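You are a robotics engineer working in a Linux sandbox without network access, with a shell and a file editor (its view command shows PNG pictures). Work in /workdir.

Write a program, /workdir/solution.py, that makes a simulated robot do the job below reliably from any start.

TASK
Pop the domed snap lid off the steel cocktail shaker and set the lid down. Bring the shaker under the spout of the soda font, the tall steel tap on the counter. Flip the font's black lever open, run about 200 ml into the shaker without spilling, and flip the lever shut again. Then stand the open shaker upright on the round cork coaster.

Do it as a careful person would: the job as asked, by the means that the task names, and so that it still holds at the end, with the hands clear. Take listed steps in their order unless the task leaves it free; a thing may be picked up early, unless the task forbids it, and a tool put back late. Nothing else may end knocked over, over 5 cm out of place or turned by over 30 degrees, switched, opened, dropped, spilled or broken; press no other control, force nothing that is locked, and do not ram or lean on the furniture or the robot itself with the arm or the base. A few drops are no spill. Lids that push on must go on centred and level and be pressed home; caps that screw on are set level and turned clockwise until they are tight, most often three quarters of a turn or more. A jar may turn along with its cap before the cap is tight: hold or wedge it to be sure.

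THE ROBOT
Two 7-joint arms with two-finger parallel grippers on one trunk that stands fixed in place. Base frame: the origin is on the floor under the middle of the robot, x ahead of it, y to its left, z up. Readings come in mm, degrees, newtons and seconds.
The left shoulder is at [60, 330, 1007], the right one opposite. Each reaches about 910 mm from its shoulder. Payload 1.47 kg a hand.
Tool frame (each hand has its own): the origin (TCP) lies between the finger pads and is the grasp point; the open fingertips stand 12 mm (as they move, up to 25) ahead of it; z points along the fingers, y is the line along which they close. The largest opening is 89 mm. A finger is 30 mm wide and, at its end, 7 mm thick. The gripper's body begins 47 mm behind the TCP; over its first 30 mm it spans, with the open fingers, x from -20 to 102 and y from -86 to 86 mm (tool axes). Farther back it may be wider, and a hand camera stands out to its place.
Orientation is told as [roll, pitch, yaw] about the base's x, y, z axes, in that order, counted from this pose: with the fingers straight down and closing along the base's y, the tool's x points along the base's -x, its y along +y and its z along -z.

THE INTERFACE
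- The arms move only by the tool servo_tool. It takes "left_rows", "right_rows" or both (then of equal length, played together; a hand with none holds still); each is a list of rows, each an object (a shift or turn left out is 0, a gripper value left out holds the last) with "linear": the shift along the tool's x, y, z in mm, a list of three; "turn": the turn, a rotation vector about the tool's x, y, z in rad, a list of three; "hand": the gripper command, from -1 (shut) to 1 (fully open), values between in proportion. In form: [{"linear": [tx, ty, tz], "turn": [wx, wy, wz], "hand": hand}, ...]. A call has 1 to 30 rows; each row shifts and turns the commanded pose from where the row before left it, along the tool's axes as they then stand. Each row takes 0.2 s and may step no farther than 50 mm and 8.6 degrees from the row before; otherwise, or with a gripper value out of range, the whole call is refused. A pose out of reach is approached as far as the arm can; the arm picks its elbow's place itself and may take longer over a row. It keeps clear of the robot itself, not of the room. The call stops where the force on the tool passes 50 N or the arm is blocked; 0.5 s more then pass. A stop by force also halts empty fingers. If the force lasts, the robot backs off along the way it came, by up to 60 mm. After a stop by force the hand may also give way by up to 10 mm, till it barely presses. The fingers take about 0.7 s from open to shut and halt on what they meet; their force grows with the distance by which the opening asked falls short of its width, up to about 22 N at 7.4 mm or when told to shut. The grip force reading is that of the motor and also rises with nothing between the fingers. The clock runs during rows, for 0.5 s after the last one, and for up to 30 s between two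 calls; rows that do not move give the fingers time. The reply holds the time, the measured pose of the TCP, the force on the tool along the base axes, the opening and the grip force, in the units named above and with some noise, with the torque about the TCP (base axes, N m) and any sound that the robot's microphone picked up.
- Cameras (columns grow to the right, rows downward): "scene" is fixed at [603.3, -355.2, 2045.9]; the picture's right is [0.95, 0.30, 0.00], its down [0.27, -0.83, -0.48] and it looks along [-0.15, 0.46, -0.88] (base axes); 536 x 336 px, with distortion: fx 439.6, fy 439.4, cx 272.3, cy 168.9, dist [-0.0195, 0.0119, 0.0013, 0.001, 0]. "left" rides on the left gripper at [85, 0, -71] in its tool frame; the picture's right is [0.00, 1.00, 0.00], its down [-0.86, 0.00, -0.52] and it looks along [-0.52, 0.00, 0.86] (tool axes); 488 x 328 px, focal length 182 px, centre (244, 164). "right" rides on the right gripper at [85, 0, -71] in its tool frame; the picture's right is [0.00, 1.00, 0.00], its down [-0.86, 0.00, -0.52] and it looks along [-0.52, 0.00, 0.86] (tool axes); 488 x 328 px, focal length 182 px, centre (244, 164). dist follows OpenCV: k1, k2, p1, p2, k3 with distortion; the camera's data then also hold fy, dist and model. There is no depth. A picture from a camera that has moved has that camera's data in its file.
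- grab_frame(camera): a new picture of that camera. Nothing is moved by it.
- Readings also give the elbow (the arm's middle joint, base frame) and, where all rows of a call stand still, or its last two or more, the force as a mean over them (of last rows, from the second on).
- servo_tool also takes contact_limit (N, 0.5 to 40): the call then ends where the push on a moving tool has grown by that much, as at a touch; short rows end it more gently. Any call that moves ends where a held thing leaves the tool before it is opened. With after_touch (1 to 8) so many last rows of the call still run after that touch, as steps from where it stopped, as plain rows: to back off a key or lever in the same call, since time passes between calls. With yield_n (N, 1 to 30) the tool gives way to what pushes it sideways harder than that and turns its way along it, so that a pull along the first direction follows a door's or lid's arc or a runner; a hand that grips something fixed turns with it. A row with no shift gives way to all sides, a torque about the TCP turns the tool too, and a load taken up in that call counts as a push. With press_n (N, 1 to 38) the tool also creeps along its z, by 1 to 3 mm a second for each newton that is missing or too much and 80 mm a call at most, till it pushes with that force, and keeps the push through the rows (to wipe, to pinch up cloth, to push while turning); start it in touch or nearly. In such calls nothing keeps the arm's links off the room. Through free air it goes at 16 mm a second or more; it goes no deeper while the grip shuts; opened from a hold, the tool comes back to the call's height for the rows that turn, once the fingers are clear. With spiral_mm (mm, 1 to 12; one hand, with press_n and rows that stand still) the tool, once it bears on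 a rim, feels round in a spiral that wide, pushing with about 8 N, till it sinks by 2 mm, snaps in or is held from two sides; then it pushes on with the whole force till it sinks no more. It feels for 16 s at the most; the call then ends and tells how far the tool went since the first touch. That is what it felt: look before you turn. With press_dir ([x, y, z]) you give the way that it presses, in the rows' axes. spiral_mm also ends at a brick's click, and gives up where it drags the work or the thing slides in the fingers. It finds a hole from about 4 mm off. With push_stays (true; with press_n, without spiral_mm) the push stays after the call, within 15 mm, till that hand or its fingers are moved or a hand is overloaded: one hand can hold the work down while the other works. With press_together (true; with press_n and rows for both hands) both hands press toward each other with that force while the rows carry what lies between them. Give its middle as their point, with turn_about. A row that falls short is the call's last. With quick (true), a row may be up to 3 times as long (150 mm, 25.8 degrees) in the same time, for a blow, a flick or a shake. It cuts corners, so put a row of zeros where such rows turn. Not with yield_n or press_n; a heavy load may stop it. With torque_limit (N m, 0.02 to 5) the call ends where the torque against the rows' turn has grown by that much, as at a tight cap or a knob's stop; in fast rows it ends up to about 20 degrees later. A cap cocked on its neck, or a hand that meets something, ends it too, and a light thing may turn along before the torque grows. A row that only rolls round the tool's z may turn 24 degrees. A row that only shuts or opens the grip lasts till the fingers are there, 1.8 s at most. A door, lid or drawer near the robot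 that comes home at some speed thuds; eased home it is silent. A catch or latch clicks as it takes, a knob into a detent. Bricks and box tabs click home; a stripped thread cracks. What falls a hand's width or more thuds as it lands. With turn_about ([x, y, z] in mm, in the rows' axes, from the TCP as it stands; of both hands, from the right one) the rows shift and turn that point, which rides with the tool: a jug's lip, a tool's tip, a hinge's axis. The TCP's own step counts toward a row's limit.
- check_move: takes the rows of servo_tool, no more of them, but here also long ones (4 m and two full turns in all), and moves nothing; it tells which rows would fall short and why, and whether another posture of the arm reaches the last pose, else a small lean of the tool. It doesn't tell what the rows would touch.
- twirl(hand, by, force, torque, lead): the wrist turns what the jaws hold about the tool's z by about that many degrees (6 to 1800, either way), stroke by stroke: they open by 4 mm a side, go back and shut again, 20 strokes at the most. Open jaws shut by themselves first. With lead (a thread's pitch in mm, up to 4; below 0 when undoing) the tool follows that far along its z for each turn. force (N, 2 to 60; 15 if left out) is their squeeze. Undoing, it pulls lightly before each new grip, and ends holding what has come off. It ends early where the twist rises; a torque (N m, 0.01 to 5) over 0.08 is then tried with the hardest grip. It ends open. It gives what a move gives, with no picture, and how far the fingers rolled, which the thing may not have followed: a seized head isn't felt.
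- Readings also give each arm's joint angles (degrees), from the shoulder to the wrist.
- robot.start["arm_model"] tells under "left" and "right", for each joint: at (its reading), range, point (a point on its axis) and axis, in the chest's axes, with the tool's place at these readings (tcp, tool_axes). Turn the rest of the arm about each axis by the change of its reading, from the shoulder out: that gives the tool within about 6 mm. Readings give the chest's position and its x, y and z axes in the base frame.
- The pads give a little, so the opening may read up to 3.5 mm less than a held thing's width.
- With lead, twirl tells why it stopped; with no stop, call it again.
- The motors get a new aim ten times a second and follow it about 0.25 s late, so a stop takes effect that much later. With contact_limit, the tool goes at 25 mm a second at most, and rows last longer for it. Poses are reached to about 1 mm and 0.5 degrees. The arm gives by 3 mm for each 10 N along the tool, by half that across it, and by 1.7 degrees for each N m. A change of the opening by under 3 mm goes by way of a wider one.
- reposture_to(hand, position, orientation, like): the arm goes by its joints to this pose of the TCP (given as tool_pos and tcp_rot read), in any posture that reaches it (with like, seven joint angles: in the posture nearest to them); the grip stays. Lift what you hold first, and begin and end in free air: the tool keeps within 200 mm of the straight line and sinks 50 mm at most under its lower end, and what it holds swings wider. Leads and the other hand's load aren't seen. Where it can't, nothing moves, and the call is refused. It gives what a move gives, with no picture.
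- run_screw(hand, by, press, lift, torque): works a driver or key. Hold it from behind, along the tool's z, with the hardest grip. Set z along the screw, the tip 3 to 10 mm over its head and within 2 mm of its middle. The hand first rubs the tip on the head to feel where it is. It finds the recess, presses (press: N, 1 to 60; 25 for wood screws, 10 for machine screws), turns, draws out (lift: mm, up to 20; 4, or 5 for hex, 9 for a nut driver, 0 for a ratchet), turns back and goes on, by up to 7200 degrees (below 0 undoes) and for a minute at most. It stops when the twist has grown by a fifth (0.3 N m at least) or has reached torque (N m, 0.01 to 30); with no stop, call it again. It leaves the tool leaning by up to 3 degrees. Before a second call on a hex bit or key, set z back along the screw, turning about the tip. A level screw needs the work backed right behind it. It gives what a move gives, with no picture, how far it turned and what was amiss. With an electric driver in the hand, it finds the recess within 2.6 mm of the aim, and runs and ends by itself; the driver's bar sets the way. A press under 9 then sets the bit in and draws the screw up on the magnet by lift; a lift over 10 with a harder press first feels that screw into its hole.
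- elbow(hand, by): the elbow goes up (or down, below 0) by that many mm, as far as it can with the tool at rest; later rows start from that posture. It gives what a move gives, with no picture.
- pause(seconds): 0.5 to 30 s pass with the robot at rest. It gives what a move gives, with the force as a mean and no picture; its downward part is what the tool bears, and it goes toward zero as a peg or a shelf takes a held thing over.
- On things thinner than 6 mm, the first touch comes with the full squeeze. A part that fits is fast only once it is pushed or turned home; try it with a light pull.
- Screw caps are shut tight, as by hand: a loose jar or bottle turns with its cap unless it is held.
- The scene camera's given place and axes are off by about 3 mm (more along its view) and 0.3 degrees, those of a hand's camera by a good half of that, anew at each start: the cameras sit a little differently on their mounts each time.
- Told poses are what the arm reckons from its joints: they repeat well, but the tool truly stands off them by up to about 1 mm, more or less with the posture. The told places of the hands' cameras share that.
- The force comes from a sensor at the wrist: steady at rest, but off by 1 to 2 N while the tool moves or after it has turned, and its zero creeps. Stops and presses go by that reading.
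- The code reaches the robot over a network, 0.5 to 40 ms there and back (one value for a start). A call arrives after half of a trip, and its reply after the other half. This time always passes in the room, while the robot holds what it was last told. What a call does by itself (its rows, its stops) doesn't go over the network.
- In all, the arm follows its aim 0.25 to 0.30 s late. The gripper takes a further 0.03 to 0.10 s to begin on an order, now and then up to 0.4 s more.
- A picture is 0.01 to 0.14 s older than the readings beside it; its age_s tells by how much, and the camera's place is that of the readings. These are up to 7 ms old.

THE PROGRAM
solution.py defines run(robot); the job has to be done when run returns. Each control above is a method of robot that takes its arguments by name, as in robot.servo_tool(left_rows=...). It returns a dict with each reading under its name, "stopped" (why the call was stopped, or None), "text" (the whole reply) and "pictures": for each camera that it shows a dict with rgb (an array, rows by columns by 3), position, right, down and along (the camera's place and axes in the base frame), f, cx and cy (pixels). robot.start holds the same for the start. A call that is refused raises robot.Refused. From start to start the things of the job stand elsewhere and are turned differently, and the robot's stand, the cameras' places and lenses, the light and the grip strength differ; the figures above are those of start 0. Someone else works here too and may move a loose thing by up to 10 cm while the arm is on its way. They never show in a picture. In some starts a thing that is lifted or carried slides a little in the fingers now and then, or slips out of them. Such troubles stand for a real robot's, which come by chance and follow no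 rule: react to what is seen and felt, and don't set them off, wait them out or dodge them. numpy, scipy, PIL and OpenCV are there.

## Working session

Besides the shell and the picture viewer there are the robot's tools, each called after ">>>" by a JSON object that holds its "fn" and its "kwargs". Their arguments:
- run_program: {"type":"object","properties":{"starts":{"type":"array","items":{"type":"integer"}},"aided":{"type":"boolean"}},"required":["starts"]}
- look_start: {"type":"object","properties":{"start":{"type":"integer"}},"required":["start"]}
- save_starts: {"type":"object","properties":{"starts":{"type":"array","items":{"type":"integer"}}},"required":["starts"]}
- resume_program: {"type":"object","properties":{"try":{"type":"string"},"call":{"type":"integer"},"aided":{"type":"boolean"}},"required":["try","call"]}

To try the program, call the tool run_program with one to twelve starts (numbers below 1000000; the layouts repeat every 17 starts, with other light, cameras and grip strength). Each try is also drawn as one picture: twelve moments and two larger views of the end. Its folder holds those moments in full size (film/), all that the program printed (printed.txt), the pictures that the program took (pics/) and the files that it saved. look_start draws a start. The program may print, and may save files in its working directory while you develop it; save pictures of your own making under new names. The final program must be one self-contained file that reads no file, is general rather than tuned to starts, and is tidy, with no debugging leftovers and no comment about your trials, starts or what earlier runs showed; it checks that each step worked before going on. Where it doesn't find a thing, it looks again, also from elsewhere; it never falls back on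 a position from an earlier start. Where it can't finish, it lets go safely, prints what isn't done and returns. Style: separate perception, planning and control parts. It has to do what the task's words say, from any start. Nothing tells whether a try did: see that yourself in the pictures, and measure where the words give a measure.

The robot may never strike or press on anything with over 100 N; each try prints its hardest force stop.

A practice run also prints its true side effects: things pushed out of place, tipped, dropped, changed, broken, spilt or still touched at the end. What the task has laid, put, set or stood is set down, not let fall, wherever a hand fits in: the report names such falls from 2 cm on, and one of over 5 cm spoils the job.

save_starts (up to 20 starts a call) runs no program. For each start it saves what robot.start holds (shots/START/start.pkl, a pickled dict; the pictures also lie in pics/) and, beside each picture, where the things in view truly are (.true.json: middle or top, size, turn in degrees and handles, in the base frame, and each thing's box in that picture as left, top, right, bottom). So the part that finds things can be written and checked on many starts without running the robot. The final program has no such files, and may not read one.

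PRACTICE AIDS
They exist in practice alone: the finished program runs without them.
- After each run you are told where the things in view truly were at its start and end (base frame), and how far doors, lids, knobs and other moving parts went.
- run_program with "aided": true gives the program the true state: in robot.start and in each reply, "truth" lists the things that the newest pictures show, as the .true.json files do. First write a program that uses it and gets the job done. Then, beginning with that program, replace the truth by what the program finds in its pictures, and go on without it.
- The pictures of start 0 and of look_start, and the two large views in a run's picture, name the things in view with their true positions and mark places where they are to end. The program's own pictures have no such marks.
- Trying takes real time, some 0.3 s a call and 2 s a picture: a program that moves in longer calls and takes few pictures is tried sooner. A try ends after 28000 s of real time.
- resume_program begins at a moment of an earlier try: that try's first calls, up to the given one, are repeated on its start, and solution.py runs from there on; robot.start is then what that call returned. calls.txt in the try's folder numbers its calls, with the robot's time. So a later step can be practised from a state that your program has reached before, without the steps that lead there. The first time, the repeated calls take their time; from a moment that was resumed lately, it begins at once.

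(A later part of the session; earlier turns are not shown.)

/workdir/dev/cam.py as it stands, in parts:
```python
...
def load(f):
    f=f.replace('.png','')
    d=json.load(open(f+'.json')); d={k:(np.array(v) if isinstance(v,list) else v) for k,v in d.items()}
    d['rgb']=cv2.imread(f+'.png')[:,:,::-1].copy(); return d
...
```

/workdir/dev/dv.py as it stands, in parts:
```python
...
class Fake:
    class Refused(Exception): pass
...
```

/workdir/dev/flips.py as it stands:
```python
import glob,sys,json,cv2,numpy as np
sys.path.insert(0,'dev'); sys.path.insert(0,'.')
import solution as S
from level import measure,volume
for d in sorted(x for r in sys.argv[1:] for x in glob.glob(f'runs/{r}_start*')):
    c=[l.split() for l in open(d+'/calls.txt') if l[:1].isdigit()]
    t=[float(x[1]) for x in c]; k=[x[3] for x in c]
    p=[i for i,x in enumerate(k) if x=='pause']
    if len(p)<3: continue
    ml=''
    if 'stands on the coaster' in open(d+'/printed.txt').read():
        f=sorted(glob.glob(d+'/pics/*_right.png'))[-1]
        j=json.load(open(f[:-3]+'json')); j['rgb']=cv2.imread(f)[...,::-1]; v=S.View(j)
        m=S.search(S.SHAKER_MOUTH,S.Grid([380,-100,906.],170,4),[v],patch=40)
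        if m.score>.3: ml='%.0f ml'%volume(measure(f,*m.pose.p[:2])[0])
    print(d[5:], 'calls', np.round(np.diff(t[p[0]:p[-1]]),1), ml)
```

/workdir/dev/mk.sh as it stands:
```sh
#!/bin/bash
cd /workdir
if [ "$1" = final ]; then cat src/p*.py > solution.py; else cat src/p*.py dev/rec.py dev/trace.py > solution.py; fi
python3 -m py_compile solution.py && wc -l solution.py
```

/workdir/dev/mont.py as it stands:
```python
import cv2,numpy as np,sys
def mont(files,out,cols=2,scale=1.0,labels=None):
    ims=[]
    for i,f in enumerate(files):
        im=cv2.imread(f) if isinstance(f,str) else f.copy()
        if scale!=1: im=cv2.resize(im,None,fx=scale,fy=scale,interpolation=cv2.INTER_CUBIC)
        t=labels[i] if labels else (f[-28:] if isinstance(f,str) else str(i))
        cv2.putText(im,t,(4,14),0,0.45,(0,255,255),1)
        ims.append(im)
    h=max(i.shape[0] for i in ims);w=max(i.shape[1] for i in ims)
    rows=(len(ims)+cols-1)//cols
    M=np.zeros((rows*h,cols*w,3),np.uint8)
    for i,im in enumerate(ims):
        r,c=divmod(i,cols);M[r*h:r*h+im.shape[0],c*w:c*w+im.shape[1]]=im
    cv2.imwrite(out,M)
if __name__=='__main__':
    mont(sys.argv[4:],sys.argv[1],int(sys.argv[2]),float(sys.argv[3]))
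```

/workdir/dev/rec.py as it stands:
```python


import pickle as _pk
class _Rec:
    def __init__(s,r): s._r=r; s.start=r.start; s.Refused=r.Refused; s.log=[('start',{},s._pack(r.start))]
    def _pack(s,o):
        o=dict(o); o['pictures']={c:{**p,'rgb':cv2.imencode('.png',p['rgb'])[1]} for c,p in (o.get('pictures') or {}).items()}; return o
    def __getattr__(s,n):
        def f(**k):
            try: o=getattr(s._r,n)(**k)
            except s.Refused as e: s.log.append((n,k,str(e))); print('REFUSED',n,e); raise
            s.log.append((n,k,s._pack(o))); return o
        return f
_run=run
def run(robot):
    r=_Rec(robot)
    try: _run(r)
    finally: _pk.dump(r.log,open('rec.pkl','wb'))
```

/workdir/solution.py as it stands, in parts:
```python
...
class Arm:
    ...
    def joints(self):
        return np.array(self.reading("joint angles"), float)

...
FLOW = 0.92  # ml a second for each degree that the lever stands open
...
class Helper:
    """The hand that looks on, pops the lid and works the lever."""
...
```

>>> {"fn": "run_program", "kwargs": {"starts": [50,38,30,16], "aided": true}}

```text
start 50: the program ran to its end; ended at 192 s after 122 calls; force stops 0; side effects: none; picture: runs/031_start50/film.png
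truly, at the start (base frame, mm): cocktail shaker middle [360.0, 20.0, 975.0], turned -90.0 degrees; coaster middle [330.0, -180.0, 903.0], turned -90.0 degrees; yellow-banded cup middle [490.0, 300.0, 941.0], turned -90.0 degrees; shaker lid middle [360.0, 20.0, 1069.0], turned -90.0 degrees; green-banded cup middle [515.0, 420.0, 941.0], turned -90.0 degrees; muddler middle [485.0, 150.0, 914.0], turned -82.0 degrees; red-banded cup middle [500.0, 550.0, 941.0], turned -90.0 degrees; blue-banded cup middle [630.0, 480.0, 941.0], turned -90.0 degrees
truly, at the end (base frame, mm): cocktail shaker middle [330.0, -179.0, 981.0], turned -117.0 degrees; coaster middle [330.0, -180.0, 903.0], turned -90.0 degrees; shaker lid middle [266.0, -78.0, 929.0], turned -89.0 degrees; guest card middle [480.0, -50.0, 900.0], turned -1.0 degrees; guest card middle [500.0, -150.0, 900.0], turned 8.0 degrees; guest card middle [470.0, -250.0, 900.0], turned 17.0 degrees; muddler middle [485.0, 150.0, 914.0], turned -82.0 degrees; soda font lever middle [765.0, -170.0, 1246.0], turned to 0.0 degrees (shut 0.0, open 40.0); drip tray grate middle [710.0, -170.0, 911.0], turned -90.0 degrees; soda font drip tray middle [710.0, -170.0, 909.0], turned -90.0 degrees
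truly, parts that move: soda font lever turns from 0 (shut) to 40 (open) degrees: 0 at the start, 0 to 38.7 on the way, 0 at the end; syrup pump slides from 0 (shut) to 20 (open) mm: -0 at the start, -0 to -0 on the way, -0 at the end
The filled shaker stands on the coaster.

start 38: the program ran to its end; ended at 192 s after 123 calls; force stops 0; side effects: none; picture: runs/031_start38/film.png
truly, at the start (base frame, mm): cocktail shaker middle [460.0, 120.0, 975.0], turned -90.0 degrees; coaster middle [430.0, -80.0, 903.0], turned -90.0 degrees; shaker lid middle [460.0, 120.0, 1069.0], turned -90.0 degrees; yellow-banded cup middle [590.0, 400.0, 941.0], turned -90.0 degrees; muddler middle [585.0, 250.0, 914.0], turned -82.0 degrees; guest card middle [570.0, -150.0, 900.0], turned 17.0 degrees
truly, at the end (base frame, mm): cocktail shaker middle [432.0, -84.0, 981.0], turned -103.0 degrees; coaster middle [430.0, -80.0, 903.0], turned -90.0 degrees; shaker lid middle [360.0, 45.0, 929.0], turned -84.0 degrees; guest card middle [580.0, 50.0, 900.0], turned -1.0 degrees; guest card middle [600.0, -50.0, 900.0], turned 8.0 degrees; guest card middle [570.0, -150.0, 900.0], turned 17.0 degrees; muddler middle [585.0, 250.0, 914.0], turned -82.0 degrees; soda font lever middle [865.0, -70.0, 1246.0], turned to 0.0 degrees (shut 0.0, open 40.0); drip tray grate middle [810.0, -70.0, 911.0], turned -90.0 degrees; soda font drip tray middle [810.0, -70.0, 909.0], turned -90.0 degrees
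truly, parts that move: soda font lever turns from 0 (shut) to 40 (open) degrees: 0 at the start, 0 to 38.5 on the way, 0 at the end; syrup pump slides from 0 (shut) to 20 (open) mm: -0 at the start, -0 to -0 on the way, -0 at the end
The filled shaker stands on the coaster.

start 30: the program ran to its end; ended at 195 s after 123 calls; force stops 0; side effects: none; picture: runs/031_start30/film.png
truly, at the start (base frame, mm): cocktail shaker middle [360.0, 70.0, 975.0], turned -90.0 degrees; coaster middle [330.0, -130.0, 903.0], turned -90.0 degrees; yellow-banded cup middle [490.0, 350.0, 941.0], turned -90.0 degrees; shaker lid middle [360.0, 70.0, 1069.0], turned -90.0 degrees; green-banded cup middle [515.0, 470.0, 941.0], turned -90.0 degrees; muddler middle [485.0, 200.0, 914.0], turned -82.0 degrees; red-banded cup middle [500.0, 600.0, 941.0], turned -90.0 degrees; blue-banded cup middle [630.0, 530.0, 941.0], turned -90.0 degrees; lid middle [840.0, 280.0, 1118.0], turned -98.0 degrees; lid middle [840.0, 410.0, 1129.0], turned -85.0 degrees
truly, at the end (base frame, mm): cocktail shaker middle [332.0, -126.0, 981.0], turned -128.0 degrees; coaster middle [330.0, -129.0, 903.0], turned -90.0 degrees; shaker lid middle [271.0, -18.0, 929.0], turned -87.0 degrees; guest card middle [480.0, 0.0, 900.0], turned -1.0 degrees; guest card middle [500.0, -100.0, 900.0], turned 8.0 degrees; guest card middle [470.0, -200.0, 900.0], turned 17.0 degrees; muddler middle [485.0, 200.0, 914.0], turned -82.0 degrees; soda font lever middle [765.0, -120.0, 1246.0], turned to -0.0 degrees (shut 0.0, open 40.0); drip tray grate middle [710.0, -120.0, 911.0], turned -90.0 degrees; soda font drip tray middle [710.0, -120.0, 909.0], turned -90.0 degrees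; syrup pump middle [811.0, 100.0, 1115.0], slid to -0.0 (shut 0.0, open 20.0)
truly, parts that move: soda font lever turns from 0 (shut) to 40 (open) degrees: 0 at the start, 0 to 38.5 on the way, -0 at the end; syrup pump slides from 0 (shut) to 20 (open) mm: -0 at the start, -0 to -0 on the way, -0 at the end
The filled shaker stands on the coaster.

start 16: the program ran to its end; ended at 192 s after 124 calls; force stops 0; side effects: none; picture: runs/031_start16/film.png
truly, at the start (base frame, mm): cocktail shaker middle [360.0, 20.0, 975.0], turned -90.0 degrees; coaster middle [330.0, -180.0, 903.0], turned -90.0 degrees; yellow-banded cup middle [490.0, 300.0, 941.0], turned -90.0 degrees; green-banded cup middle [515.0, 420.0, 941.0], turned -90.0 degrees; shaker lid middle [360.0, 20.0, 1069.0], turned -90.0 degrees; red-banded cup middle [500.0, 550.0, 941.0], turned -90.0 degrees; muddler middle [485.0, 150.0, 914.0], turned -82.0 degrees; blue-banded cup middle [630.0, 480.0, 941.0], turned -90.0 degrees; lid middle [840.0, 360.0, 1129.0], turned -85.0 degrees; lid middle [840.0, 230.0, 1118.0], turned -98.0 degrees
truly, at the end (base frame, mm): cocktail shaker middle [331.0, -178.0, 981.0], turned -116.0 degrees; coaster middle [330.0, -180.0, 903.0], turned -90.0 degrees; shaker lid middle [265.0, -58.0, 929.0], turned -87.0 degrees; guest card middle [480.0, -50.0, 900.0], turned -1.0 degrees; guest card middle [500.0, -150.0, 900.0], turned 8.0 degrees; guest card middle [470.0, -250.0, 900.0], turned 17.0 degrees; muddler middle [485.0, 150.0, 914.0], turned -82.0 degrees; soda font lever middle [765.0, -170.0, 1246.0], turned to 0.0 degrees (shut 0.0, open 40.0); drip tray grate middle [710.0, -170.0, 911.0], turned -90.0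 degrees; soda font drip tray middle [710.0, -170.0, 909.0], turned -90.0 degrees
truly, parts that move: soda font lever turns from 0 (shut) to 40 (open) degrees: 0 at the start, 0 to 37.8 on the way, 0 at the end; syrup pump slides from 0 (shut) to 20 (open) mm: -0 at the start, -0 to -0 on the way, -0 at the end
The filled shaker stands on the coaster.
```

```bash
cd /workdir && python3 dev/flips.py 031; for d in runs/031_start*; do echo $d $(grep -o "weigh([0-9.]*) -> [-0-9.]*\|run_soda.* -> [0-9.]*" $d/trace.txt | tr '\n' ' '); done
```

```text
031_start16 calls [1.  1.  0.9 1.5 1.8 1.6 1.1] 204 ml
031_start30 calls [1.2 1.  1.  1.5 1.5 1.6 1.1] 200 ml
031_start38 calls [1.2 1.1 1.  1.5 1.7 1.8 1.1] 200 ml
031_start50 calls [1.  1.  0.9 1.6 1.7 1.5 1.3] 202 ml
runs/031_start16 weigh(8) -> 171.4 run_soda(200.0,171.4) -> 201.6 weigh(1.0) -> 269.3 weigh(1.3) -> 332.5 weigh(8) -> 402.9
runs/031_start30 weigh(8) -> 218.3 run_soda(200.0,218.3) -> 198.6 weigh(1.0) -> 254.0 weigh(1.0) -> 307.0 weigh(8) -> 376.4
runs/031_start38 weigh(8) -> 187.7 run_soda(200.0,187.7) -> 202.6 weigh(1.0) -> 260.1 weigh(1.1) -> 335.6 weigh(8) -> 384.5
runs/031_start50 weigh(8) -> 219.3 run_soda(200.0,219.3) -> 200.9 weigh(1.0) -> 313.1 weigh(1.2) -> 369.2 weigh(8) -> 402.9
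```

```bash
cd /workdir && grep pause runs/030_start50/calls.txt | head -1 && cat src/p*.py > solution.py && cat >> solution.py <<'E'

import pickle as _pk
class _Replay:
    """dev: feed the recorded replies up to the first pause, then go live."""
    def __init__(s,r):
        s.r=r; s.Refused=r.Refused; L=_pk.load(open('/workdir/runs/030_start50/rec.pkl','rb'))
        n=[i for i,x in enumerate(L) if x[0]=='pause'][0]
        s.start=s.un(L[0][2]); s.todo=L[1:n+1]
    def un(s,o):
        if isinstance(o,str): raise s.Refused(o)
        return {**o,'pictures':{c:{**p,'rgb':cv2.imdecode(p['rgb'],-1)} for c,p in o['pictures'].items()}}
    def __getattr__(s,n):
        def f(**k):
            if s.todo:
                name,_,o=s.todo.pop(0); assert name==n,(name,n); o=s.un(o)
                if not s.todo: o=s.r.pause(seconds=8)
                return o
            return getattr(s.r,n)(**k)
        return f
_run=run; _flip=Helper.flip
def _f(s,end):
    ml=_flip(s,end); print('flip to',end,'turned %.1f'%(s.flow/FLOW),'j5',s.arm.joints[4],'ml %.0f'%ml); return ml
Helper.flip=_f
def run(robot): _run(_Replay(robot))
E
python3 -m py_compile solution.py
```

```text
71 116.8 s pause
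```

>>> {"fn": "resume_program", "kwargs": {"try": "runs/030_start50", "call": 70, "aided": true}}

```text
start 50: the program ran to its end; ended at 198 s after 47 calls; force stops 0; side effects: none; picture: runs/032_start50/film.png
truly, at the start (base frame, mm): cocktail shaker middle [360.0, 20.0, 975.0], turned -90.0 degrees; coaster middle [330.0, -180.0, 903.0], turned -90.0 degrees; yellow-banded cup middle [490.0, 300.0, 941.0], turned -90.0 degrees; shaker lid middle [360.0, 20.0, 1069.0], turned -90.0 degrees; green-banded cup middle [515.0, 420.0, 941.0], turned -90.0 degrees; muddler middle [485.0, 150.0, 914.0], turned -82.0 degrees; red-banded cup middle [500.0, 550.0, 941.0], turned -90.0 degrees; blue-banded cup middle [630.0, 480.0, 941.0], turned -90.0 degrees
truly, at the end (base frame, mm): cocktail shaker middle [329.0, -180.0, 981.0], turned -117.0 degrees; coaster middle [330.0, -180.0, 903.0], turned -90.0 degrees; guest card middle [480.0, -50.0, 900.0], turned -1.0 degrees; guest card middle [500.0, -150.0, 900.0], turned 8.0 degrees; guest card middle [470.0, -250.0, 900.0], turned 17.0 degrees; muddler middle [485.0, 150.0, 914.0], turned -82.0 degrees; shaker lid middle [601.0, 69.0, 929.0], turned -104.0 degrees; soda font lever middle [765.0, -170.0, 1246.0], turned to 0.0 degrees (shut 0.0, open 40.0); drip tray grate middle [710.0, -170.0, 911.0], turned -90.0 degrees; soda font drip tray middle [710.0, -170.0, 909.0], turned -90.0 degrees
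truly, parts that move: soda font lever turns from 0 (shut) to 40 (open) degrees: 0 at the start, 0 to 33 on the way, 0 at the end; syrup pump slides from 0 (shut) to 20 (open) mm: -0 at the start, -0 to -0 on the way, -0 at the end
flip to 13.0 turned 13.0 j5 115.6 ml 9
flip to 26.0 turned 26.2 j5 154.7 ml 18
flip to 39.0 turned 33.1 j5 171.3 ml 33
flip to 1 turned 0.8 j5 68.9 ml 25
The filled shaker stands on the coaster.
```

```bash
cd /workdir && dev/mk.sh final && rm -rf dev/src_v4 && cp -r src dev/src_v4 && md5sum solution.py && python3 dev/level.py 032 "{50:(329,-180)}" && grep -n "pickle\|dev:\|truth\|/workdir" solution.py; echo "dev leftovers check done"
```

```text
1651 solution.py
eedd437bbb6f13265ef7a8993826260e  solution.py
50 level 58.0 mm -> 198 ml
dev leftovers check done
```

>>> {"fn": "run_program", "kwargs": {"starts": [54,55,56,57,58,59,60,61,62,63,64,67]}}

```text
start 54: the program ran to its end; ended at 193 s after 123 calls; force stops 0; side effects: none; picture: runs/033_start54/film.png
truly, at the start (base frame, mm): cocktail shaker middle [360.0, 170.0, 975.0], turned -90.0 degrees; coaster middle [330.0, -30.0, 903.0], turned -90.0 degrees; shaker lid middle [360.0, 170.0, 1069.0], turned -90.0 degrees; guest card middle [470.0, -100.0, 900.0], turned 17.0 degrees
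truly, at the end (base frame, mm): cocktail shaker middle [327.0, -29.0, 981.0], turned -109.0 degrees; coaster middle [330.0, -30.0, 903.0], turned -90.0 degrees; shaker lid middle [265.0, 90.0, 929.0], turned -89.0 degrees; guest card middle [480.0, 100.0, 900.0], turned -1.0 degrees; guest card middle [470.0, -100.0, 900.0], turned 17.0 degrees; guest card middle [500.0, 0.0, 900.0], turned 8.0 degrees; muddler middle [485.0, 300.0, 914.0], turned -82.0 degrees; soda font lever middle [765.0, -20.0, 1246.0], turned to 0.0 degrees (shut 0.0, open 40.0); drip tray grate middle [710.0, -20.0, 911.0], turned -90.0 degrees
truly, parts that move: soda font lever turns from 0 (shut) to 40 (open) degrees: 0 at the start, 0 to 38.7 on the way, 0 at the end; syrup pump slides from 0 (shut) to 20 (open) mm: -0 at the start, -0 to -0 on the way, -0 at the end
The filled shaker stands on the coaster.

start 55: the program ran to its end; ended at 190 s after 119 calls; force stops 0; side effects: none; picture: runs/033_start55/film.png
truly, at the start (base frame, mm): cocktail shaker middle [460.0, 120.0, 975.0], turned -90.0 degrees; coaster middle [430.0, -80.0, 903.0], turned -90.0 degrees; shaker lid middle [460.0, 120.0, 1069.0], turned -90.0 degrees; yellow-banded cup middle [590.0, 400.0, 941.0], turned -90.0 degrees; muddler middle [585.0, 250.0, 914.0], turned -82.0 degrees; green-banded cup middle [615.0, 520.0, 941.0], turned -90.0 degrees
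truly, at the end (base frame, mm): cocktail shaker middle [428.0, -81.0, 981.0], turned -111.0 degrees; coaster middle [430.0, -80.0, 903.0], turned -90.0 degrees; shaker lid middle [360.0, 39.0, 929.0], turned -88.0 degrees; guest card middle [580.0, 50.0, 900.0], turned -1.0 degrees; guest card middle [600.0, -50.0, 900.0], turned 8.0 degrees; guest card middle [570.0, -150.0, 900.0], turned 17.0 degrees; muddler middle [585.0, 250.0, 914.0], turned -82.0 degrees; soda font lever middle [865.0, -70.0, 1246.0], turned to -0.0 degrees (shut 0.0, open 40.0); drip tray grate middle [810.0, -70.0, 911.0], turned -90.0 degrees
truly, parts that move: soda font lever turns from 0 (shut) to 40 (open) degrees: 0 at the start, 0 to 39 on the way, -0 at the end; syrup pump slides from 0 (shut) to 20 (open) mm: -0 at the start, -0 to -0 on the way, -0 at the end
The filled shaker stands on the coaster.

start 56: the program ran to its end; ended at 192 s after 121 calls; force stops 0; side effects: none; picture: runs/033_start56/film.png
truly, at the start (base frame, mm): cocktail shaker middle [360.0, 70.0, 975.0], turned -90.0 degrees; coaster middle [330.0, -130.0, 903.0], turned -90.0 degrees; yellow-banded cup middle [490.0, 350.0, 941.0], turned -90.0 degrees; shaker lid middle [360.0, 70.0, 1069.0], turned -90.0 degrees; green-banded cup middle [515.0, 470.0, 941.0], turned -90.0 degrees; muddler middle [485.0, 200.0, 914.0], turned -82.0 degrees; red-banded cup middle [500.0, 600.0, 941.0], turned -90.0 degrees; blue-banded cup middle [630.0, 530.0, 941.0], turned -90.0 degrees; lid middle [840.0, 280.0, 1118.0], turned -98.0 degrees; lid middle [840.0, 410.0, 1129.0], turned -85.0 degrees
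truly, at the end (base frame, mm): cocktail shaker middle [328.0, -129.0, 981.0], turned -119.0 degrees; coaster middle [330.0, -130.0, 903.0], turned -90.0 degrees; shaker lid middle [274.0, -20.0, 929.0], turned -87.0 degrees; guest card middle [480.0, 0.0, 900.0], turned -1.0 degrees; guest card middle [500.0, -100.0, 900.0], turned 8.0 degrees; guest card middle [470.0, -200.0, 900.0], turned 17.0 degrees; muddler middle [485.0, 200.0, 914.0], turned -82.0 degrees; soda font lever middle [765.0, -120.0, 1246.0], turned to 0.0 degrees (shut 0.0, open 40.0); drip tray grate middle [710.0, -120.0, 911.0], turned -90.0 degrees; soda font drip tray middle [710.0, -120.0, 909.0], turned -90.0 degrees; syrup pump middle [811.0, 100.0, 1115.0], slid to -0.0 (shut 0.0, open 20.0)
truly, parts that move: soda font lever turns from 0 (shut) to 40 (open) degrees: 0 at the start, 0 to 38.7 on the way, 0 at the end; syrup pump slides from 0 (shut) to 20 (open) mm: -0 at the start, -0 to -0 on the way, -0 at the end
The filled shaker stands on the coaster.

start 57: the program ran to its end; ended at 191 s after 121 calls; force stops 0; side effects: none; picture: runs/033_start57/film.png
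truly, at the start (base frame, mm): cocktail shaker middle [360.0, 20.0, 975.0], turned -90.0 degrees; coaster middle [330.0, -180.0, 903.0], turned -90.0 degrees; yellow-banded cup middle [490.0, 300.0, 941.0], turned -90.0 degrees; green-banded cup middle [515.0, 420.0, 941.0], turned -90.0 degrees; shaker lid middle [360.0, 20.0, 1069.0], turned -90.0 degrees; red-banded cup middle [500.0, 550.0, 941.0], turned -90.0 degrees; muddler middle [485.0, 150.0, 914.0], turned -82.0 degrees; blue-banded cup middle [630.0, 480.0, 941.0], turned -90.0 degrees; lid middle [840.0, 360.0, 1129.0], turned -85.0 degrees; lid middle [840.0, 230.0, 1118.0], turned -98.0 degrees
truly, at the end (base frame, mm): cocktail shaker middle [328.0, -178.0, 981.0], turned -117.0 degrees; coaster middle [330.0, -180.0, 903.0], turned -90.0 degrees; shaker lid middle [270.0, -70.0, 929.0], turned -89.0 degrees; guest card middle [480.0, -50.0, 900.0], turned -1.0 degrees; guest card middle [500.0, -150.0, 900.0], turned 8.0 degrees; guest card middle [470.0, -250.0, 900.0], turned 17.0 degrees; muddler middle [485.0, 150.0, 914.0], turned -82.0 degrees; soda font lever middle [765.0, -170.0, 1246.0], turned to 0.0 degrees (shut 0.0, open 40.0); drip tray grate middle [710.0, -170.0, 911.0], turned -90.0 degrees; soda font drip tray middle [710.0, -170.0, 909.0], turned -90.0 degrees
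truly, parts that move: soda font lever turns from 0 (shut) to 40 (open) degrees: 0 at the start, 0 to 38.8 on the way, 0 at the end; syrup pump slides from 0 (shut) to 20 (open) mm: -0 at the start, -0 to -0 on the way, -0 at the end
The filled shaker stands on the coaster.

start 58: the program ran to its end; ended at 192 s after 121 calls; force stops 0; side effects: none; picture: runs/033_start58/film.png
truly, at the start (base frame, mm): cocktail shaker middle [360.0, 20.0, 975.0], turned -90.0 degrees; coaster middle [330.0, -180.0, 903.0], turned -90.0 degrees; yellow-banded cup middle [490.0, 300.0, 941.0], turned -90.0 degrees; green-banded cup middle [515.0, 420.0, 941.0], turned -90.0 degrees; shaker lid middle [360.0, 20.0, 1069.0], turned -90.0 degrees; red-banded cup middle [500.0, 550.0, 941.0], turned -90.0 degrees; muddler middle [485.0, 150.0, 914.0], turned -82.0 degrees; blue-banded cup middle [630.0, 480.0, 941.0], turned -90.0 degrees; lid middle [840.0, 360.0, 1129.0], turned -85.0 degrees; lid middle [840.0, 230.0, 1118.0], turned -98.0 degrees
truly, at the end (base frame, mm): cocktail shaker middle [330.0, -177.0, 981.0], turned -116.0 degrees; coaster middle [330.0, -180.0, 903.0], turned -90.0 degrees; shaker lid middle [266.0, -63.0, 929.0], turned -87.0 degrees; guest card middle [480.0, -50.0, 900.0], turned -1.0 degrees; guest card middle [500.0, -150.0, 900.0], turned 8.0 degrees; guest card middle [470.0, -250.0, 900.0], turned 17.0 degrees; muddler middle [485.0, 150.0, 914.0], turned -82.0 degrees; soda font lever middle [765.0, -170.0, 1246.0], turned to 0.0 degrees (shut 0.0, open 40.0); drip tray grate middle [710.0, -170.0, 911.0], turned -90.0 degrees; soda font drip tray middle [710.0, -170.0, 909.0], turned -90.0 degrees
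truly, parts that move: soda font lever turns from 0 (shut) to 40 (open) degrees: 0 at the start, 0 to 38.8 on the way, 0 at the end; syrup pump slides from 0 (shut) to 20 (open) mm: -0 at the start, -0 to -0 on the way, -0 at the end
The filled shaker stands on the coaster.

start 59: the program ran to its end; ended at 229 s after 145 calls; force stops 0; side effects: none; picture: runs/033_start59/film.png
truly, at the start (base frame, mm): cocktail shaker middle [360.0, 170.0, 975.0], turned -90.0 degrees; coaster middle [330.0, -30.0, 903.0], turned -90.0 degrees; shaker lid middle [360.0, 170.0, 1069.0], turned -90.0 degrees; guest card middle [470.0, -100.0, 900.0], turned 17.0 degrees
truly, at the end (base frame, mm): cocktail shaker middle [329.0, -30.0, 981.0], turned -99.0 degrees; coaster middle [330.0, -30.0, 903.0], turned -90.0 degrees; shaker lid middle [260.0, 94.0, 929.0], turned -88.0 degrees; guest card middle [480.0, 100.0, 900.0], turned -1.0 degrees; guest card middle [470.0, -100.0, 900.0], turned 17.0 degrees; guest card middle [500.0, 0.0, 900.0], turned 8.0 degrees; muddler middle [485.0, 300.0, 914.0], turned -82.0 degrees; soda font lever middle [765.0, -20.0, 1246.0], turned to 0.0 degrees (shut 0.0, open 40.0)
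truly, parts that move: soda font lever turns from 0 (shut) to 40 (open) degrees: 0 at the start, 0 to 38.1 on the way, 0 at the end; syrup pump slides from 0 (shut) to 20 (open) mm: -0 at the start, -0 to -0 on the way, -0 at the end
The filled shaker stands on the coaster.

start 60: the program ran to its end; ended at 187 s after 120 calls; force stops 0; side effects: none; picture: runs/033_start60/film.png
truly, at the start (base frame, mm): cocktail shaker middle [360.0, 70.0, 975.0], turned -90.0 degrees; coaster middle [330.0, -130.0, 903.0], turned -90.0 degrees; yellow-banded cup middle [490.0, 350.0, 941.0], turned -90.0 degrees; shaker lid middle [360.0, 70.0, 1069.0], turned -90.0 degrees; green-banded cup middle [515.0, 470.0, 941.0], turned -90.0 degrees; muddler middle [485.0, 200.0, 914.0], turned -82.0 degrees; red-banded cup middle [500.0, 600.0, 941.0], turned -90.0 degrees; blue-banded cup middle [630.0, 530.0, 941.0], turned -90.0 degrees; lid middle [840.0, 410.0, 1129.0], turned -85.0 degrees
truly, at the end (base frame, mm): cocktail shaker middle [331.0, -128.0, 981.0], turned -118.0 degrees; coaster middle [330.0, -130.0, 903.0], turned -90.0 degrees; shaker lid middle [271.0, -18.0, 929.0], turned -88.0 degrees; guest card middle [480.0, 0.0, 900.0], turned -1.0 degrees; guest card middle [500.0, -100.0, 900.0], turned 8.0 degrees; guest card middle [470.0, -200.0, 900.0], turned 17.0 degrees; muddler middle [485.0, 200.0, 914.0], turned -82.0 degrees; soda font lever middle [765.0, -120.0, 1246.0], turned to 0.2 degrees (shut 0.0, open 40.0); drip tray grate middle [710.0, -120.0, 911.0], turned -90.0 degrees; soda font drip tray middle [710.0, -120.0, 909.0], turned -90.0 degrees
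truly, parts that move: soda font lever turns from 0 (shut) to 40 (open) degrees: 0 at the start, 0 to 37.6 on the way, 0.2 at the end; syrup pump slides from 0 (shut) to 20 (open) mm: -0 at the start, -0 to -0 on the way, -0 at the end
The filled shaker stands on the coaster.

start 61: the program ran to its end; ended at 184 s after 117 calls; force stops 0; side effects: none; picture: runs/033_start61/film.png
truly, at the start (base frame, mm): cocktail shaker middle [460.0, 120.0, 975.0], turned -90.0 degrees; coaster middle [430.0, -80.0, 903.0], turned -90.0 degrees; shaker lid middle [460.0, 120.0, 1069.0], turned -90.0 degrees; guest card middle [570.0, -150.0, 900.0], turned 17.0 degrees
truly, at the end (base frame, mm): cocktail shaker middle [433.0, -79.0, 981.0], turned -110.0 degrees; coaster middle [430.0, -80.0, 903.0], turned -90.0 degrees; shaker lid middle [363.0, 42.0, 929.0], turned -87.0 degrees; guest card middle [580.0, 50.0, 900.0], turned -1.0 degrees; guest card middle [600.0, -50.0, 900.0], turned 8.0 degrees; guest card middle [570.0, -150.0, 900.0], turned 17.0 degrees; muddler middle [585.0, 250.0, 914.0], turned -82.0 degrees; soda font lever middle [865.0, -70.0, 1246.0], turned to 0.0 degrees (shut 0.0, open 40.0); drip tray grate middle [810.0, -70.0, 911.0], turned -90.0 degrees; soda font drip tray middle [810.0, -70.0, 909.0], turned -90.0 degrees
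truly, parts that move: soda font lever turns from 0 (shut) to 40 (open) degrees: 0 at the start, 0 to 38.5 on the way, 0 at the end; syrup pump slides from 0 (shut) to 20 (open) mm: -0 at the start, -0 to -0 on the way, -0 at the end
The filled shaker stands on the coaster.

start 62: the program ran to its end; ended at 196 s after 130 calls; force stops 0; side effects: none; picture: runs/033_start62/film.png
truly, at the start (base frame, mm): cocktail shaker middle [360.0, 70.0, 975.0], turned -90.0 degrees; coaster middle [330.0, -130.0, 903.0], turned -90.0 degrees; shaker lid middle [360.0, 70.0, 1069.0], turned -90.0 degrees; yellow-banded cup middle [490.0, 350.0, 941.0], turned -90.0 degrees; green-banded cup middle [515.0, 470.0, 941.0], turned -90.0 degrees; muddler middle [485.0, 200.0, 914.0], turned -82.0 degrees; red-banded cup middle [500.0, 600.0, 941.0], turned -90.0 degrees
truly, at the end (base frame, mm): cocktail shaker middle [330.0, -124.0, 981.0], turned -115.0 degrees; coaster middle [330.0, -131.0, 903.0], turned -90.0 degrees; shaker lid middle [270.0, -13.0, 929.0], turned -87.0 degrees; guest card middle [480.0, 0.0, 900.0], turned -1.0 degrees; guest card middle [500.0, -100.0, 900.0], turned 8.0 degrees; guest card middle [470.0, -200.0, 900.0], turned 17.0 degrees; muddler middle [485.0, 200.0, 914.0], turned -82.0 degrees; soda font lever middle [765.0, -120.0, 1246.0], turned to 0.1 degrees (shut 0.0, open 40.0); drip tray grate middle [710.0, -120.0, 911.0], turned -90.0 degrees; soda font drip tray middle [710.0, -120.0, 909.0], turned -90.0 degrees; yellow-banded cup middle [490.0, 350.0, 941.0], turned -90.0 degrees
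truly, parts that move: soda font lever turns from 0 (shut) to 40 (open) degrees: 0 at the start, 0 to 38.1 on the way, 0.1 at the end; syrup pump slides from 0 (shut) to 20 (open) mm: -0 at the start, -0 to -0 on the way, -0 at the end
The filled shaker stands on the coaster.

start 63: the program ran to its end; ended at 197 s after 126 calls; force stops 0; side effects: none; picture: runs/033_start63/film.png
truly, at the start (base frame, mm): cocktail shaker middle [360.0, 70.0, 975.0], turned -90.0 degrees; coaster middle [330.0, -130.0, 903.0], turned -90.0 degrees; yellow-banded cup middle [490.0, 350.0, 941.0], turned -90.0 degrees; shaker lid middle [360.0, 70.0, 1069.0], turned -90.0 degrees; green-banded cup middle [515.0, 470.0, 941.0], turned -90.0 degrees; muddler middle [485.0, 200.0, 914.0], turned -82.0 degrees; red-banded cup middle [500.0, 600.0, 941.0], turned -90.0 degrees; blue-banded cup middle [630.0, 530.0, 941.0], turned -90.0 degrees; lid middle [840.0, 280.0, 1118.0], turned -98.0 degrees; lid middle [840.0, 410.0, 1129.0], turned -85.0 degrees
truly, at the end (base frame, mm): cocktail shaker middle [327.0, -131.0, 981.0], turned -128.0 degrees; coaster middle [330.0, -130.0, 903.0], turned -90.0 degrees; shaker lid middle [270.0, -20.0, 929.0], turned -87.0 degrees; guest card middle [480.0, 0.0, 900.0], turned -1.0 degrees; guest card middle [500.0, -100.0, 900.0], turned 8.0 degrees; guest card middle [470.0, -200.0, 900.0], turned 17.0 degrees; muddler middle [485.0, 200.0, 914.0], turned -82.0 degrees; soda font lever middle [765.0, -120.0, 1246.0], turned to 0.0 degrees (shut 0.0, open 40.0); drip tray grate middle [710.0, -120.0, 911.0], turned -90.0 degrees; soda font drip tray middle [710.0, -120.0, 909.0], turned -90.0 degrees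; syrup pump middle [811.0, 100.0, 1115.0], slid to -0.0 (shut 0.0, open 20.0)
truly, parts that move: soda font lever turns from 0 (shut) to 40 (open) degrees: 0 at the start, 0 to 39 on the way, 0 at the end; syrup pump slides from 0 (shut) to 20 (open) mm: -0 at the start, -0 to -0 on the way, -0 at the end
The filled shaker stands on the coaster.

start 64: the program ran to its end; ended at 193 s after 126 calls; force stops 0; side effects: none; picture: runs/033_start64/film.png
truly, at the start (base frame, mm): cocktail shaker middle [360.0, 70.0, 975.0], turned -90.0 degrees; coaster middle [330.0, -130.0, 903.0], turned -90.0 degrees; shaker lid middle [360.0, 70.0, 1069.0], turned -90.0 degrees; yellow-banded cup middle [490.0, 350.0, 941.0], turned -90.0 degrees; green-banded cup middle [515.0, 470.0, 941.0], turned -90.0 degrees; muddler middle [485.0, 200.0, 914.0], turned -82.0 degrees; red-banded cup middle [500.0, 600.0, 941.0], turned -90.0 degrees
truly, at the end (base frame, mm): cocktail shaker middle [330.0, -125.0, 981.0], turned -115.0 degrees; coaster middle [331.0, -130.0, 903.0], turned -90.0 degrees; shaker lid middle [270.0, -19.0, 929.0], turned -90.0 degrees; guest card middle [480.0, 0.0, 900.0], turned -1.0 degrees; guest card middle [500.0, -100.0, 900.0], turned 8.0 degrees; guest card middle [470.0, -200.0, 900.0], turned 17.0 degrees; muddler middle [485.0, 200.0, 914.0], turned -82.0 degrees; soda font lever middle [765.0, -120.0, 1246.0], turned to 0.0 degrees (shut 0.0, open 40.0); drip tray grate middle [710.0, -120.0, 911.0], turned -90.0 degrees; soda font drip tray middle [710.0, -120.0, 909.0], turned -90.0 degrees
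truly, parts that move: soda font lever turns from 0 (shut) to 40 (open) degrees: 0 at the start, 0 to 38.2 on the way, 0 at the end; syrup pump slides from 0 (shut) to 20 (open) mm: -0 at the start, -0 to -0 on the way, -0 at the end
The filled shaker stands on the coaster.

start 67: the program ran to its end; ended at 190 s after 125 calls; force stops 0; side effects: none; picture: runs/033_start67/film.png
truly, at the start (base frame, mm): cocktail shaker middle [360.0, 20.0, 975.0], turned -90.0 degrees; coaster middle [330.0, -180.0, 903.0], turned -90.0 degrees; yellow-banded cup middle [490.0, 300.0, 941.0], turned -90.0 degrees; shaker lid middle [360.0, 20.0, 1069.0], turned -90.0 degrees; green-banded cup middle [515.0, 420.0, 941.0], turned -90.0 degrees; muddler middle [485.0, 150.0, 914.0], turned -82.0 degrees; red-banded cup middle [500.0, 550.0, 941.0], turned -90.0 degrees; blue-banded cup middle [630.0, 480.0, 941.0], turned -90.0 degrees
truly, at the end (base frame, mm): cocktail shaker middle [331.0, -178.0, 981.0], turned -117.0 degrees; coaster middle [330.0, -180.0, 903.0], turned -90.0 degrees; shaker lid middle [266.0, -58.0, 929.0], turned -86.0 degrees; guest card middle [480.0, -50.0, 900.0], turned -1.0 degrees; guest card middle [500.0, -150.0, 900.0], turned 8.0 degrees; guest card middle [470.0, -250.0, 900.0], turned 17.0 degrees; muddler middle [485.0, 150.0, 914.0], turned -82.0 degrees; soda font lever middle [765.0, -170.0, 1246.0], turned to 0.0 degrees (shut 0.0, open 40.0); drip tray grate middle [710.0, -170.0, 911.0], turned -90.0 degrees; soda font drip tray middle [710.0, -170.0, 909.0], turned -90.0 degrees
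truly, parts that move: soda font lever turns from 0 (shut) to 40 (open) degrees: 0 at the start, 0 to 39.4 on the way, 0 at the end; syrup pump slides from 0 (shut) to 20 (open) mm: -0 at the start, -0 to -0 on the way, -0 at the end
The filled shaker stands on the coaster.
```

```bash
cd /workdir && md5sum solution.py runs/033_start*/solution.py | cut -c1-32 | sort | uniq -c && python3 dev/level.py 033 "{54:(327,-29),55:(428,-81),56:(328,-129),57:(328,-178),58:(330,-177),59:(329,-30),60:(331,-128),61:(433,-79),62:(330,-124),63:(327,-131),64:(330,-125),67:(331,-178)}"; for s in 59 54; do echo "== $s"; awk '/^[0-9]/{printf "%s:%s%s ",$1,int($2),substr($4,1,1)}' runs/033_start$s/calls.txt; echo; done; python3 - <<'E'
import glob,os
for s in (59,54):
    print(s,' '.join(os.path.basename(f)[:5] for f in sorted(glob.glob(f'/workdir/runs/033_start{s}/pics/*.png'))))
E
```

```text
     13 eedd437bbb6f13265ef7a8993826260e
54 level 58.5 mm -> 200 ml
55 level 61.5 mm -> 213 ml
56 level 58.0 mm -> 198 ml
57 level 57.5 mm -> 196 ml
58 level 57.5 mm -> 196 ml
59 level 58.5 mm -> 200 ml
60 level 59.0 mm -> 202 ml
61 level 62.0 mm -> 215 ml
62 level 58.0 mm -> 198 ml
63 level 55.5 mm -> 188 ml
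64 level 60.5 mm -> 209 ml
67 level 61.5 mm -> 213 ml
== 59
1:2r 2:3s 3:6r 4:7s 5:7g 6:7g 7:7g 8:17s 9:17g 10:17g 11:18r 12:19s 13:19g 14:19g 15:27s 16:27g 17:27g 18:29s 19:32s 20:32g 21:32g 22:35s 23:35g 24:35g 25:37s 26:38s 27:41s 28:42s 29:45s 30:46s 31:47s 32:48s 33:51s 34:51g 35:53s 36:53g 37:55s 38:58s 39:59s 40:62s 41:63s 42:65s 43:67s 44:70s 45:71s 46:74s 47:75s 48:76s 49:76g 50:76g 51:80s 52:80g 53:80g 54:80g 55:82s 56:84s 57:86s 58:87s 59:89s 60:91s 61:92s 62:94s 63:96s 64:98s 65:99s 66:101s 67:103s 68:105s 69:106s 70:108s 71:110s 72:111s 73:111g 74:113s 75:114s 76:116s 77:117s 78:117g 79:119s 80:119g 81:119g 82:120s 83:122s 84:124s 85:125s 86:127s 87:129s 88:130s 89:130g 90:131s 91:137s 92:138s 93:147p 94:148s 95:149s 96:150s 97:151p 98:153p 99:154s 100:156s 101:164p 102:165s 103:167s 104:167g 105:167g 106:167g 107:168s 108:170s 109:172s 110:174s 111:175s 112:177s 113:179s 114:182s 115:182g 116:185s 117:186s 118:188s 119:190s 120:192s 121:193s 122:195s 123:197s 124:199s 125:200s 126:202s 127:204s 128:205s 129:207s 130:209s 131:211s 132:213s 133:214s 134:216s 135:218s 136:218g 137:219s 138:219g 139:223s 140:224s 141:226s 142:226g 143:226g 144:226g 145:228s 
== 54
1:2r 2:3s 3:6r 4:7s 5:7g 6:7g 7:7g 8:17s 9:17g 10:17g 11:18r 12:19s 13:19g 14:19g 15:27s 16:27g 17:27g 18:29s 19:31s 20:31g 21:32g 22:35s 23:35g 24:35g 25:37s 26:38s 27:41s 28:42s 29:45s 30:46s 31:48s 32:50s 33:52s 34:53s 35:56s 36:57s 37:58s 38:58g 39:58g 40:62s 41:62g 42:62g 43:62g 44:64s 45:66s 46:67s 47:69s 48:71s 49:71g 50:73s 51:73g 52:74s 53:76s 54:77s 55:79s 56:81s 57:83s 58:84s 59:86s 60:88s 61:89s 62:89g 63:91s 64:91g 65:91g 66:93s 67:94s 68:97s 69:99s 70:100s 71:102s 72:102g 73:103s 74:108s 75:110s 76:118p 77:120s 78:122s 79:123s 80:124p 81:125p 82:127s 83:128s 84:137p 85:139s 86:141s 87:141g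 88:141g 89:141g 90:142s 91:144s 92:145s 93:147s 94:148s 95:150s 96:152s 97:153s 98:157s 99:157g 100:159s 101:160s 102:162s 103:164s 104:166s 105:167s 106:169s 107:172s 108:173s 109:175s 110:177s 111:178s 112:180s 113:182s 114:182g 115:183s 116:183g 117:187s 118:188s 119:190s 120:190g 121:190g 122:190g 123:192s 
59 000_l 000_r 000_s 006_l 007_r 008_s 011_l 012_r 015_l 016_r 019_l 020_r 023_l 024_r 027_l 028_r 040_r 043_r 060_r 061_l 063_r 064_l 065_l 090_l 096_l 098_r 099_l 109_l 128_r 129_l 130_l 140_r 165_l 167_r 171_l 172_r 173_r
54 000_l 000_r 000_s 006_l 007_r 008_s 011_l 012_r 015_l 016_r 019_l 020_r 023_l 024_r 027_l 028_r 046_r 047_l 049_r 050_l 051_l 059_l 061_l 075_l 077_r 078_l 087_l 106_r 107_l 108_l 120_r 138_l 140_r 144_l 145_r 146_r
```

View /workdir/view/levels.png

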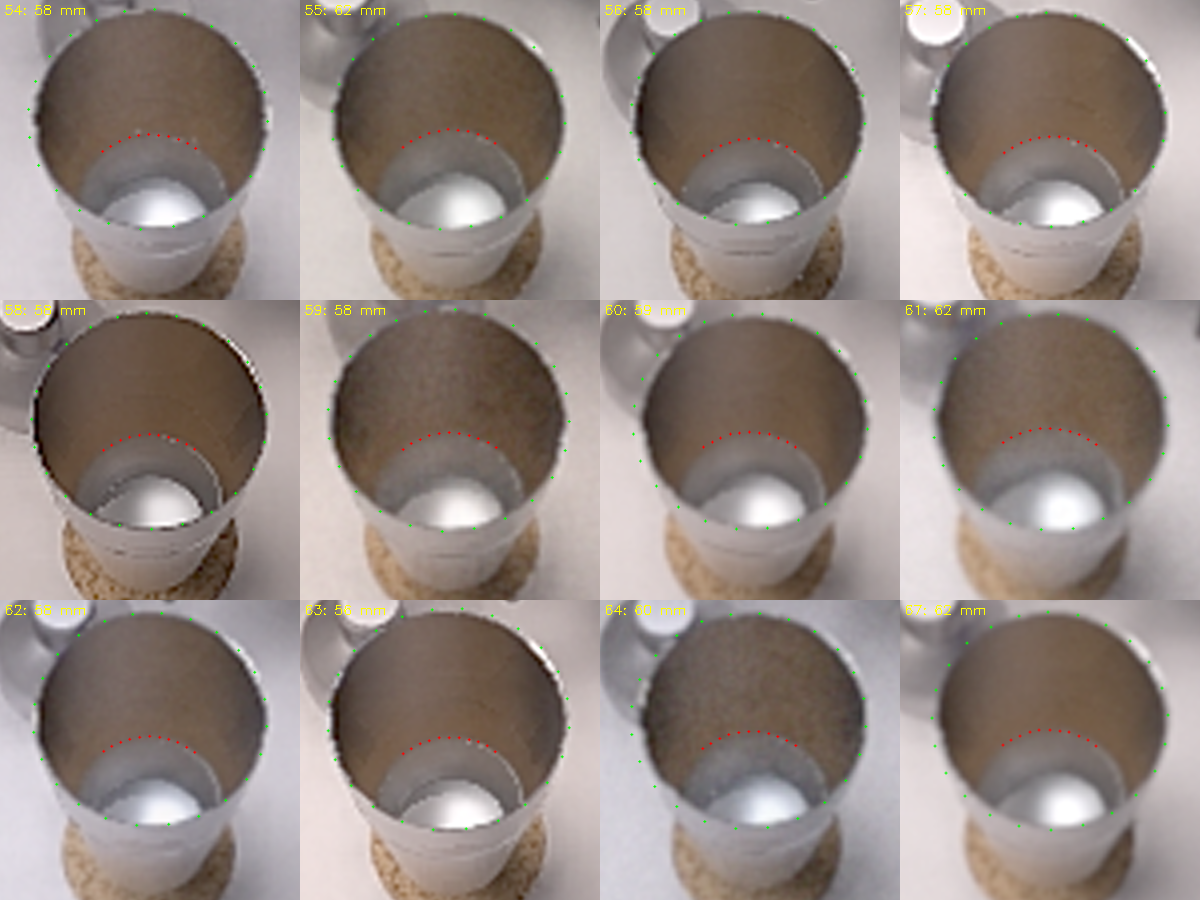

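View /workdir/runs/033_start59/film.png

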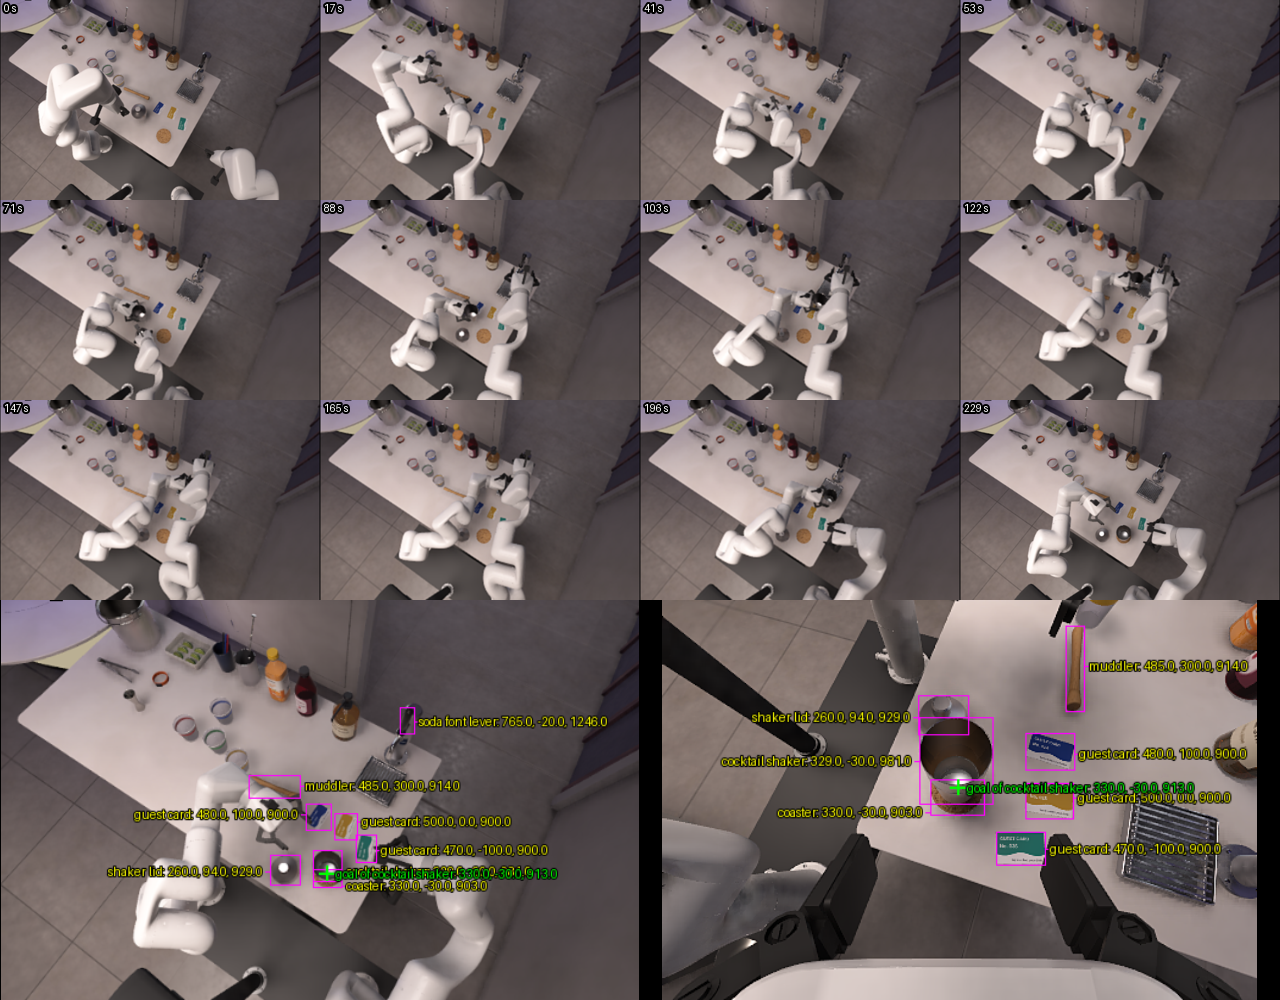

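```bash
cd /workdir && python3 - <<'E'
import glob,os,sys,json,cv2,numpy as np
sys.path.insert(0,'dev')
from mont import mont
d='runs/033_start59/pics/'
mont([(255*(cv2.imread(d+f)/255.)**0.6).astype(np.uint8) for f in('040_right.png','043_right.png','060_right.png','061_left.png')],'view/s59.png',2,1.2,['040 between tries','043 between tries','060 after 2nd try','061'])
# in-hand inspections = lone left pictures; a try with no slide has a fixed number of them
for r in sorted(glob.glob('runs/033_start*')):
    fs=[os.path.basename(f)[:-4].split('_') for f in sorted(glob.glob(r+'/pics/*.png'))]
    print(r[-7:],''.join(c[0] for _,c in fs))
E
```

```text
start54 lrslrslrlrlrlrlrrlrlllllrllrllrlrlrr
start55 lrslrslrlrlrlrlrrlrlllrllrllrlrlrr
start56 lrslrslrlrlrlrlrrlrlllrllrllrlrlrr
start57 lrslrslrlrlrlrlrrlrlllrllrllrlrlrr
start58 lrslrslrlrlrlrlrrlrlllrllrllrlrlrr
start59 lrslrslrlrlrlrlrrrrlrllllrllrllrlrlrr
start60 lrslrslrlrlrlrlrrlrlllrllrllrlrlrr
start61 lrslrslrlrlrlrlrrlrlllrllrllrlrlrr
start62 lrslrslrlrlrlrlrrlrllllrllllrllrlrllrr
start63 lrslrslrlrlrlrlrrlrlllrllrllrlrlrr
start64 lrslrslrlrlrlrlrrlrllllrlllrlllrlrlrr
start67 lrslrslrlrlrlrlrrlrllllrlllrllrlrlrr
```

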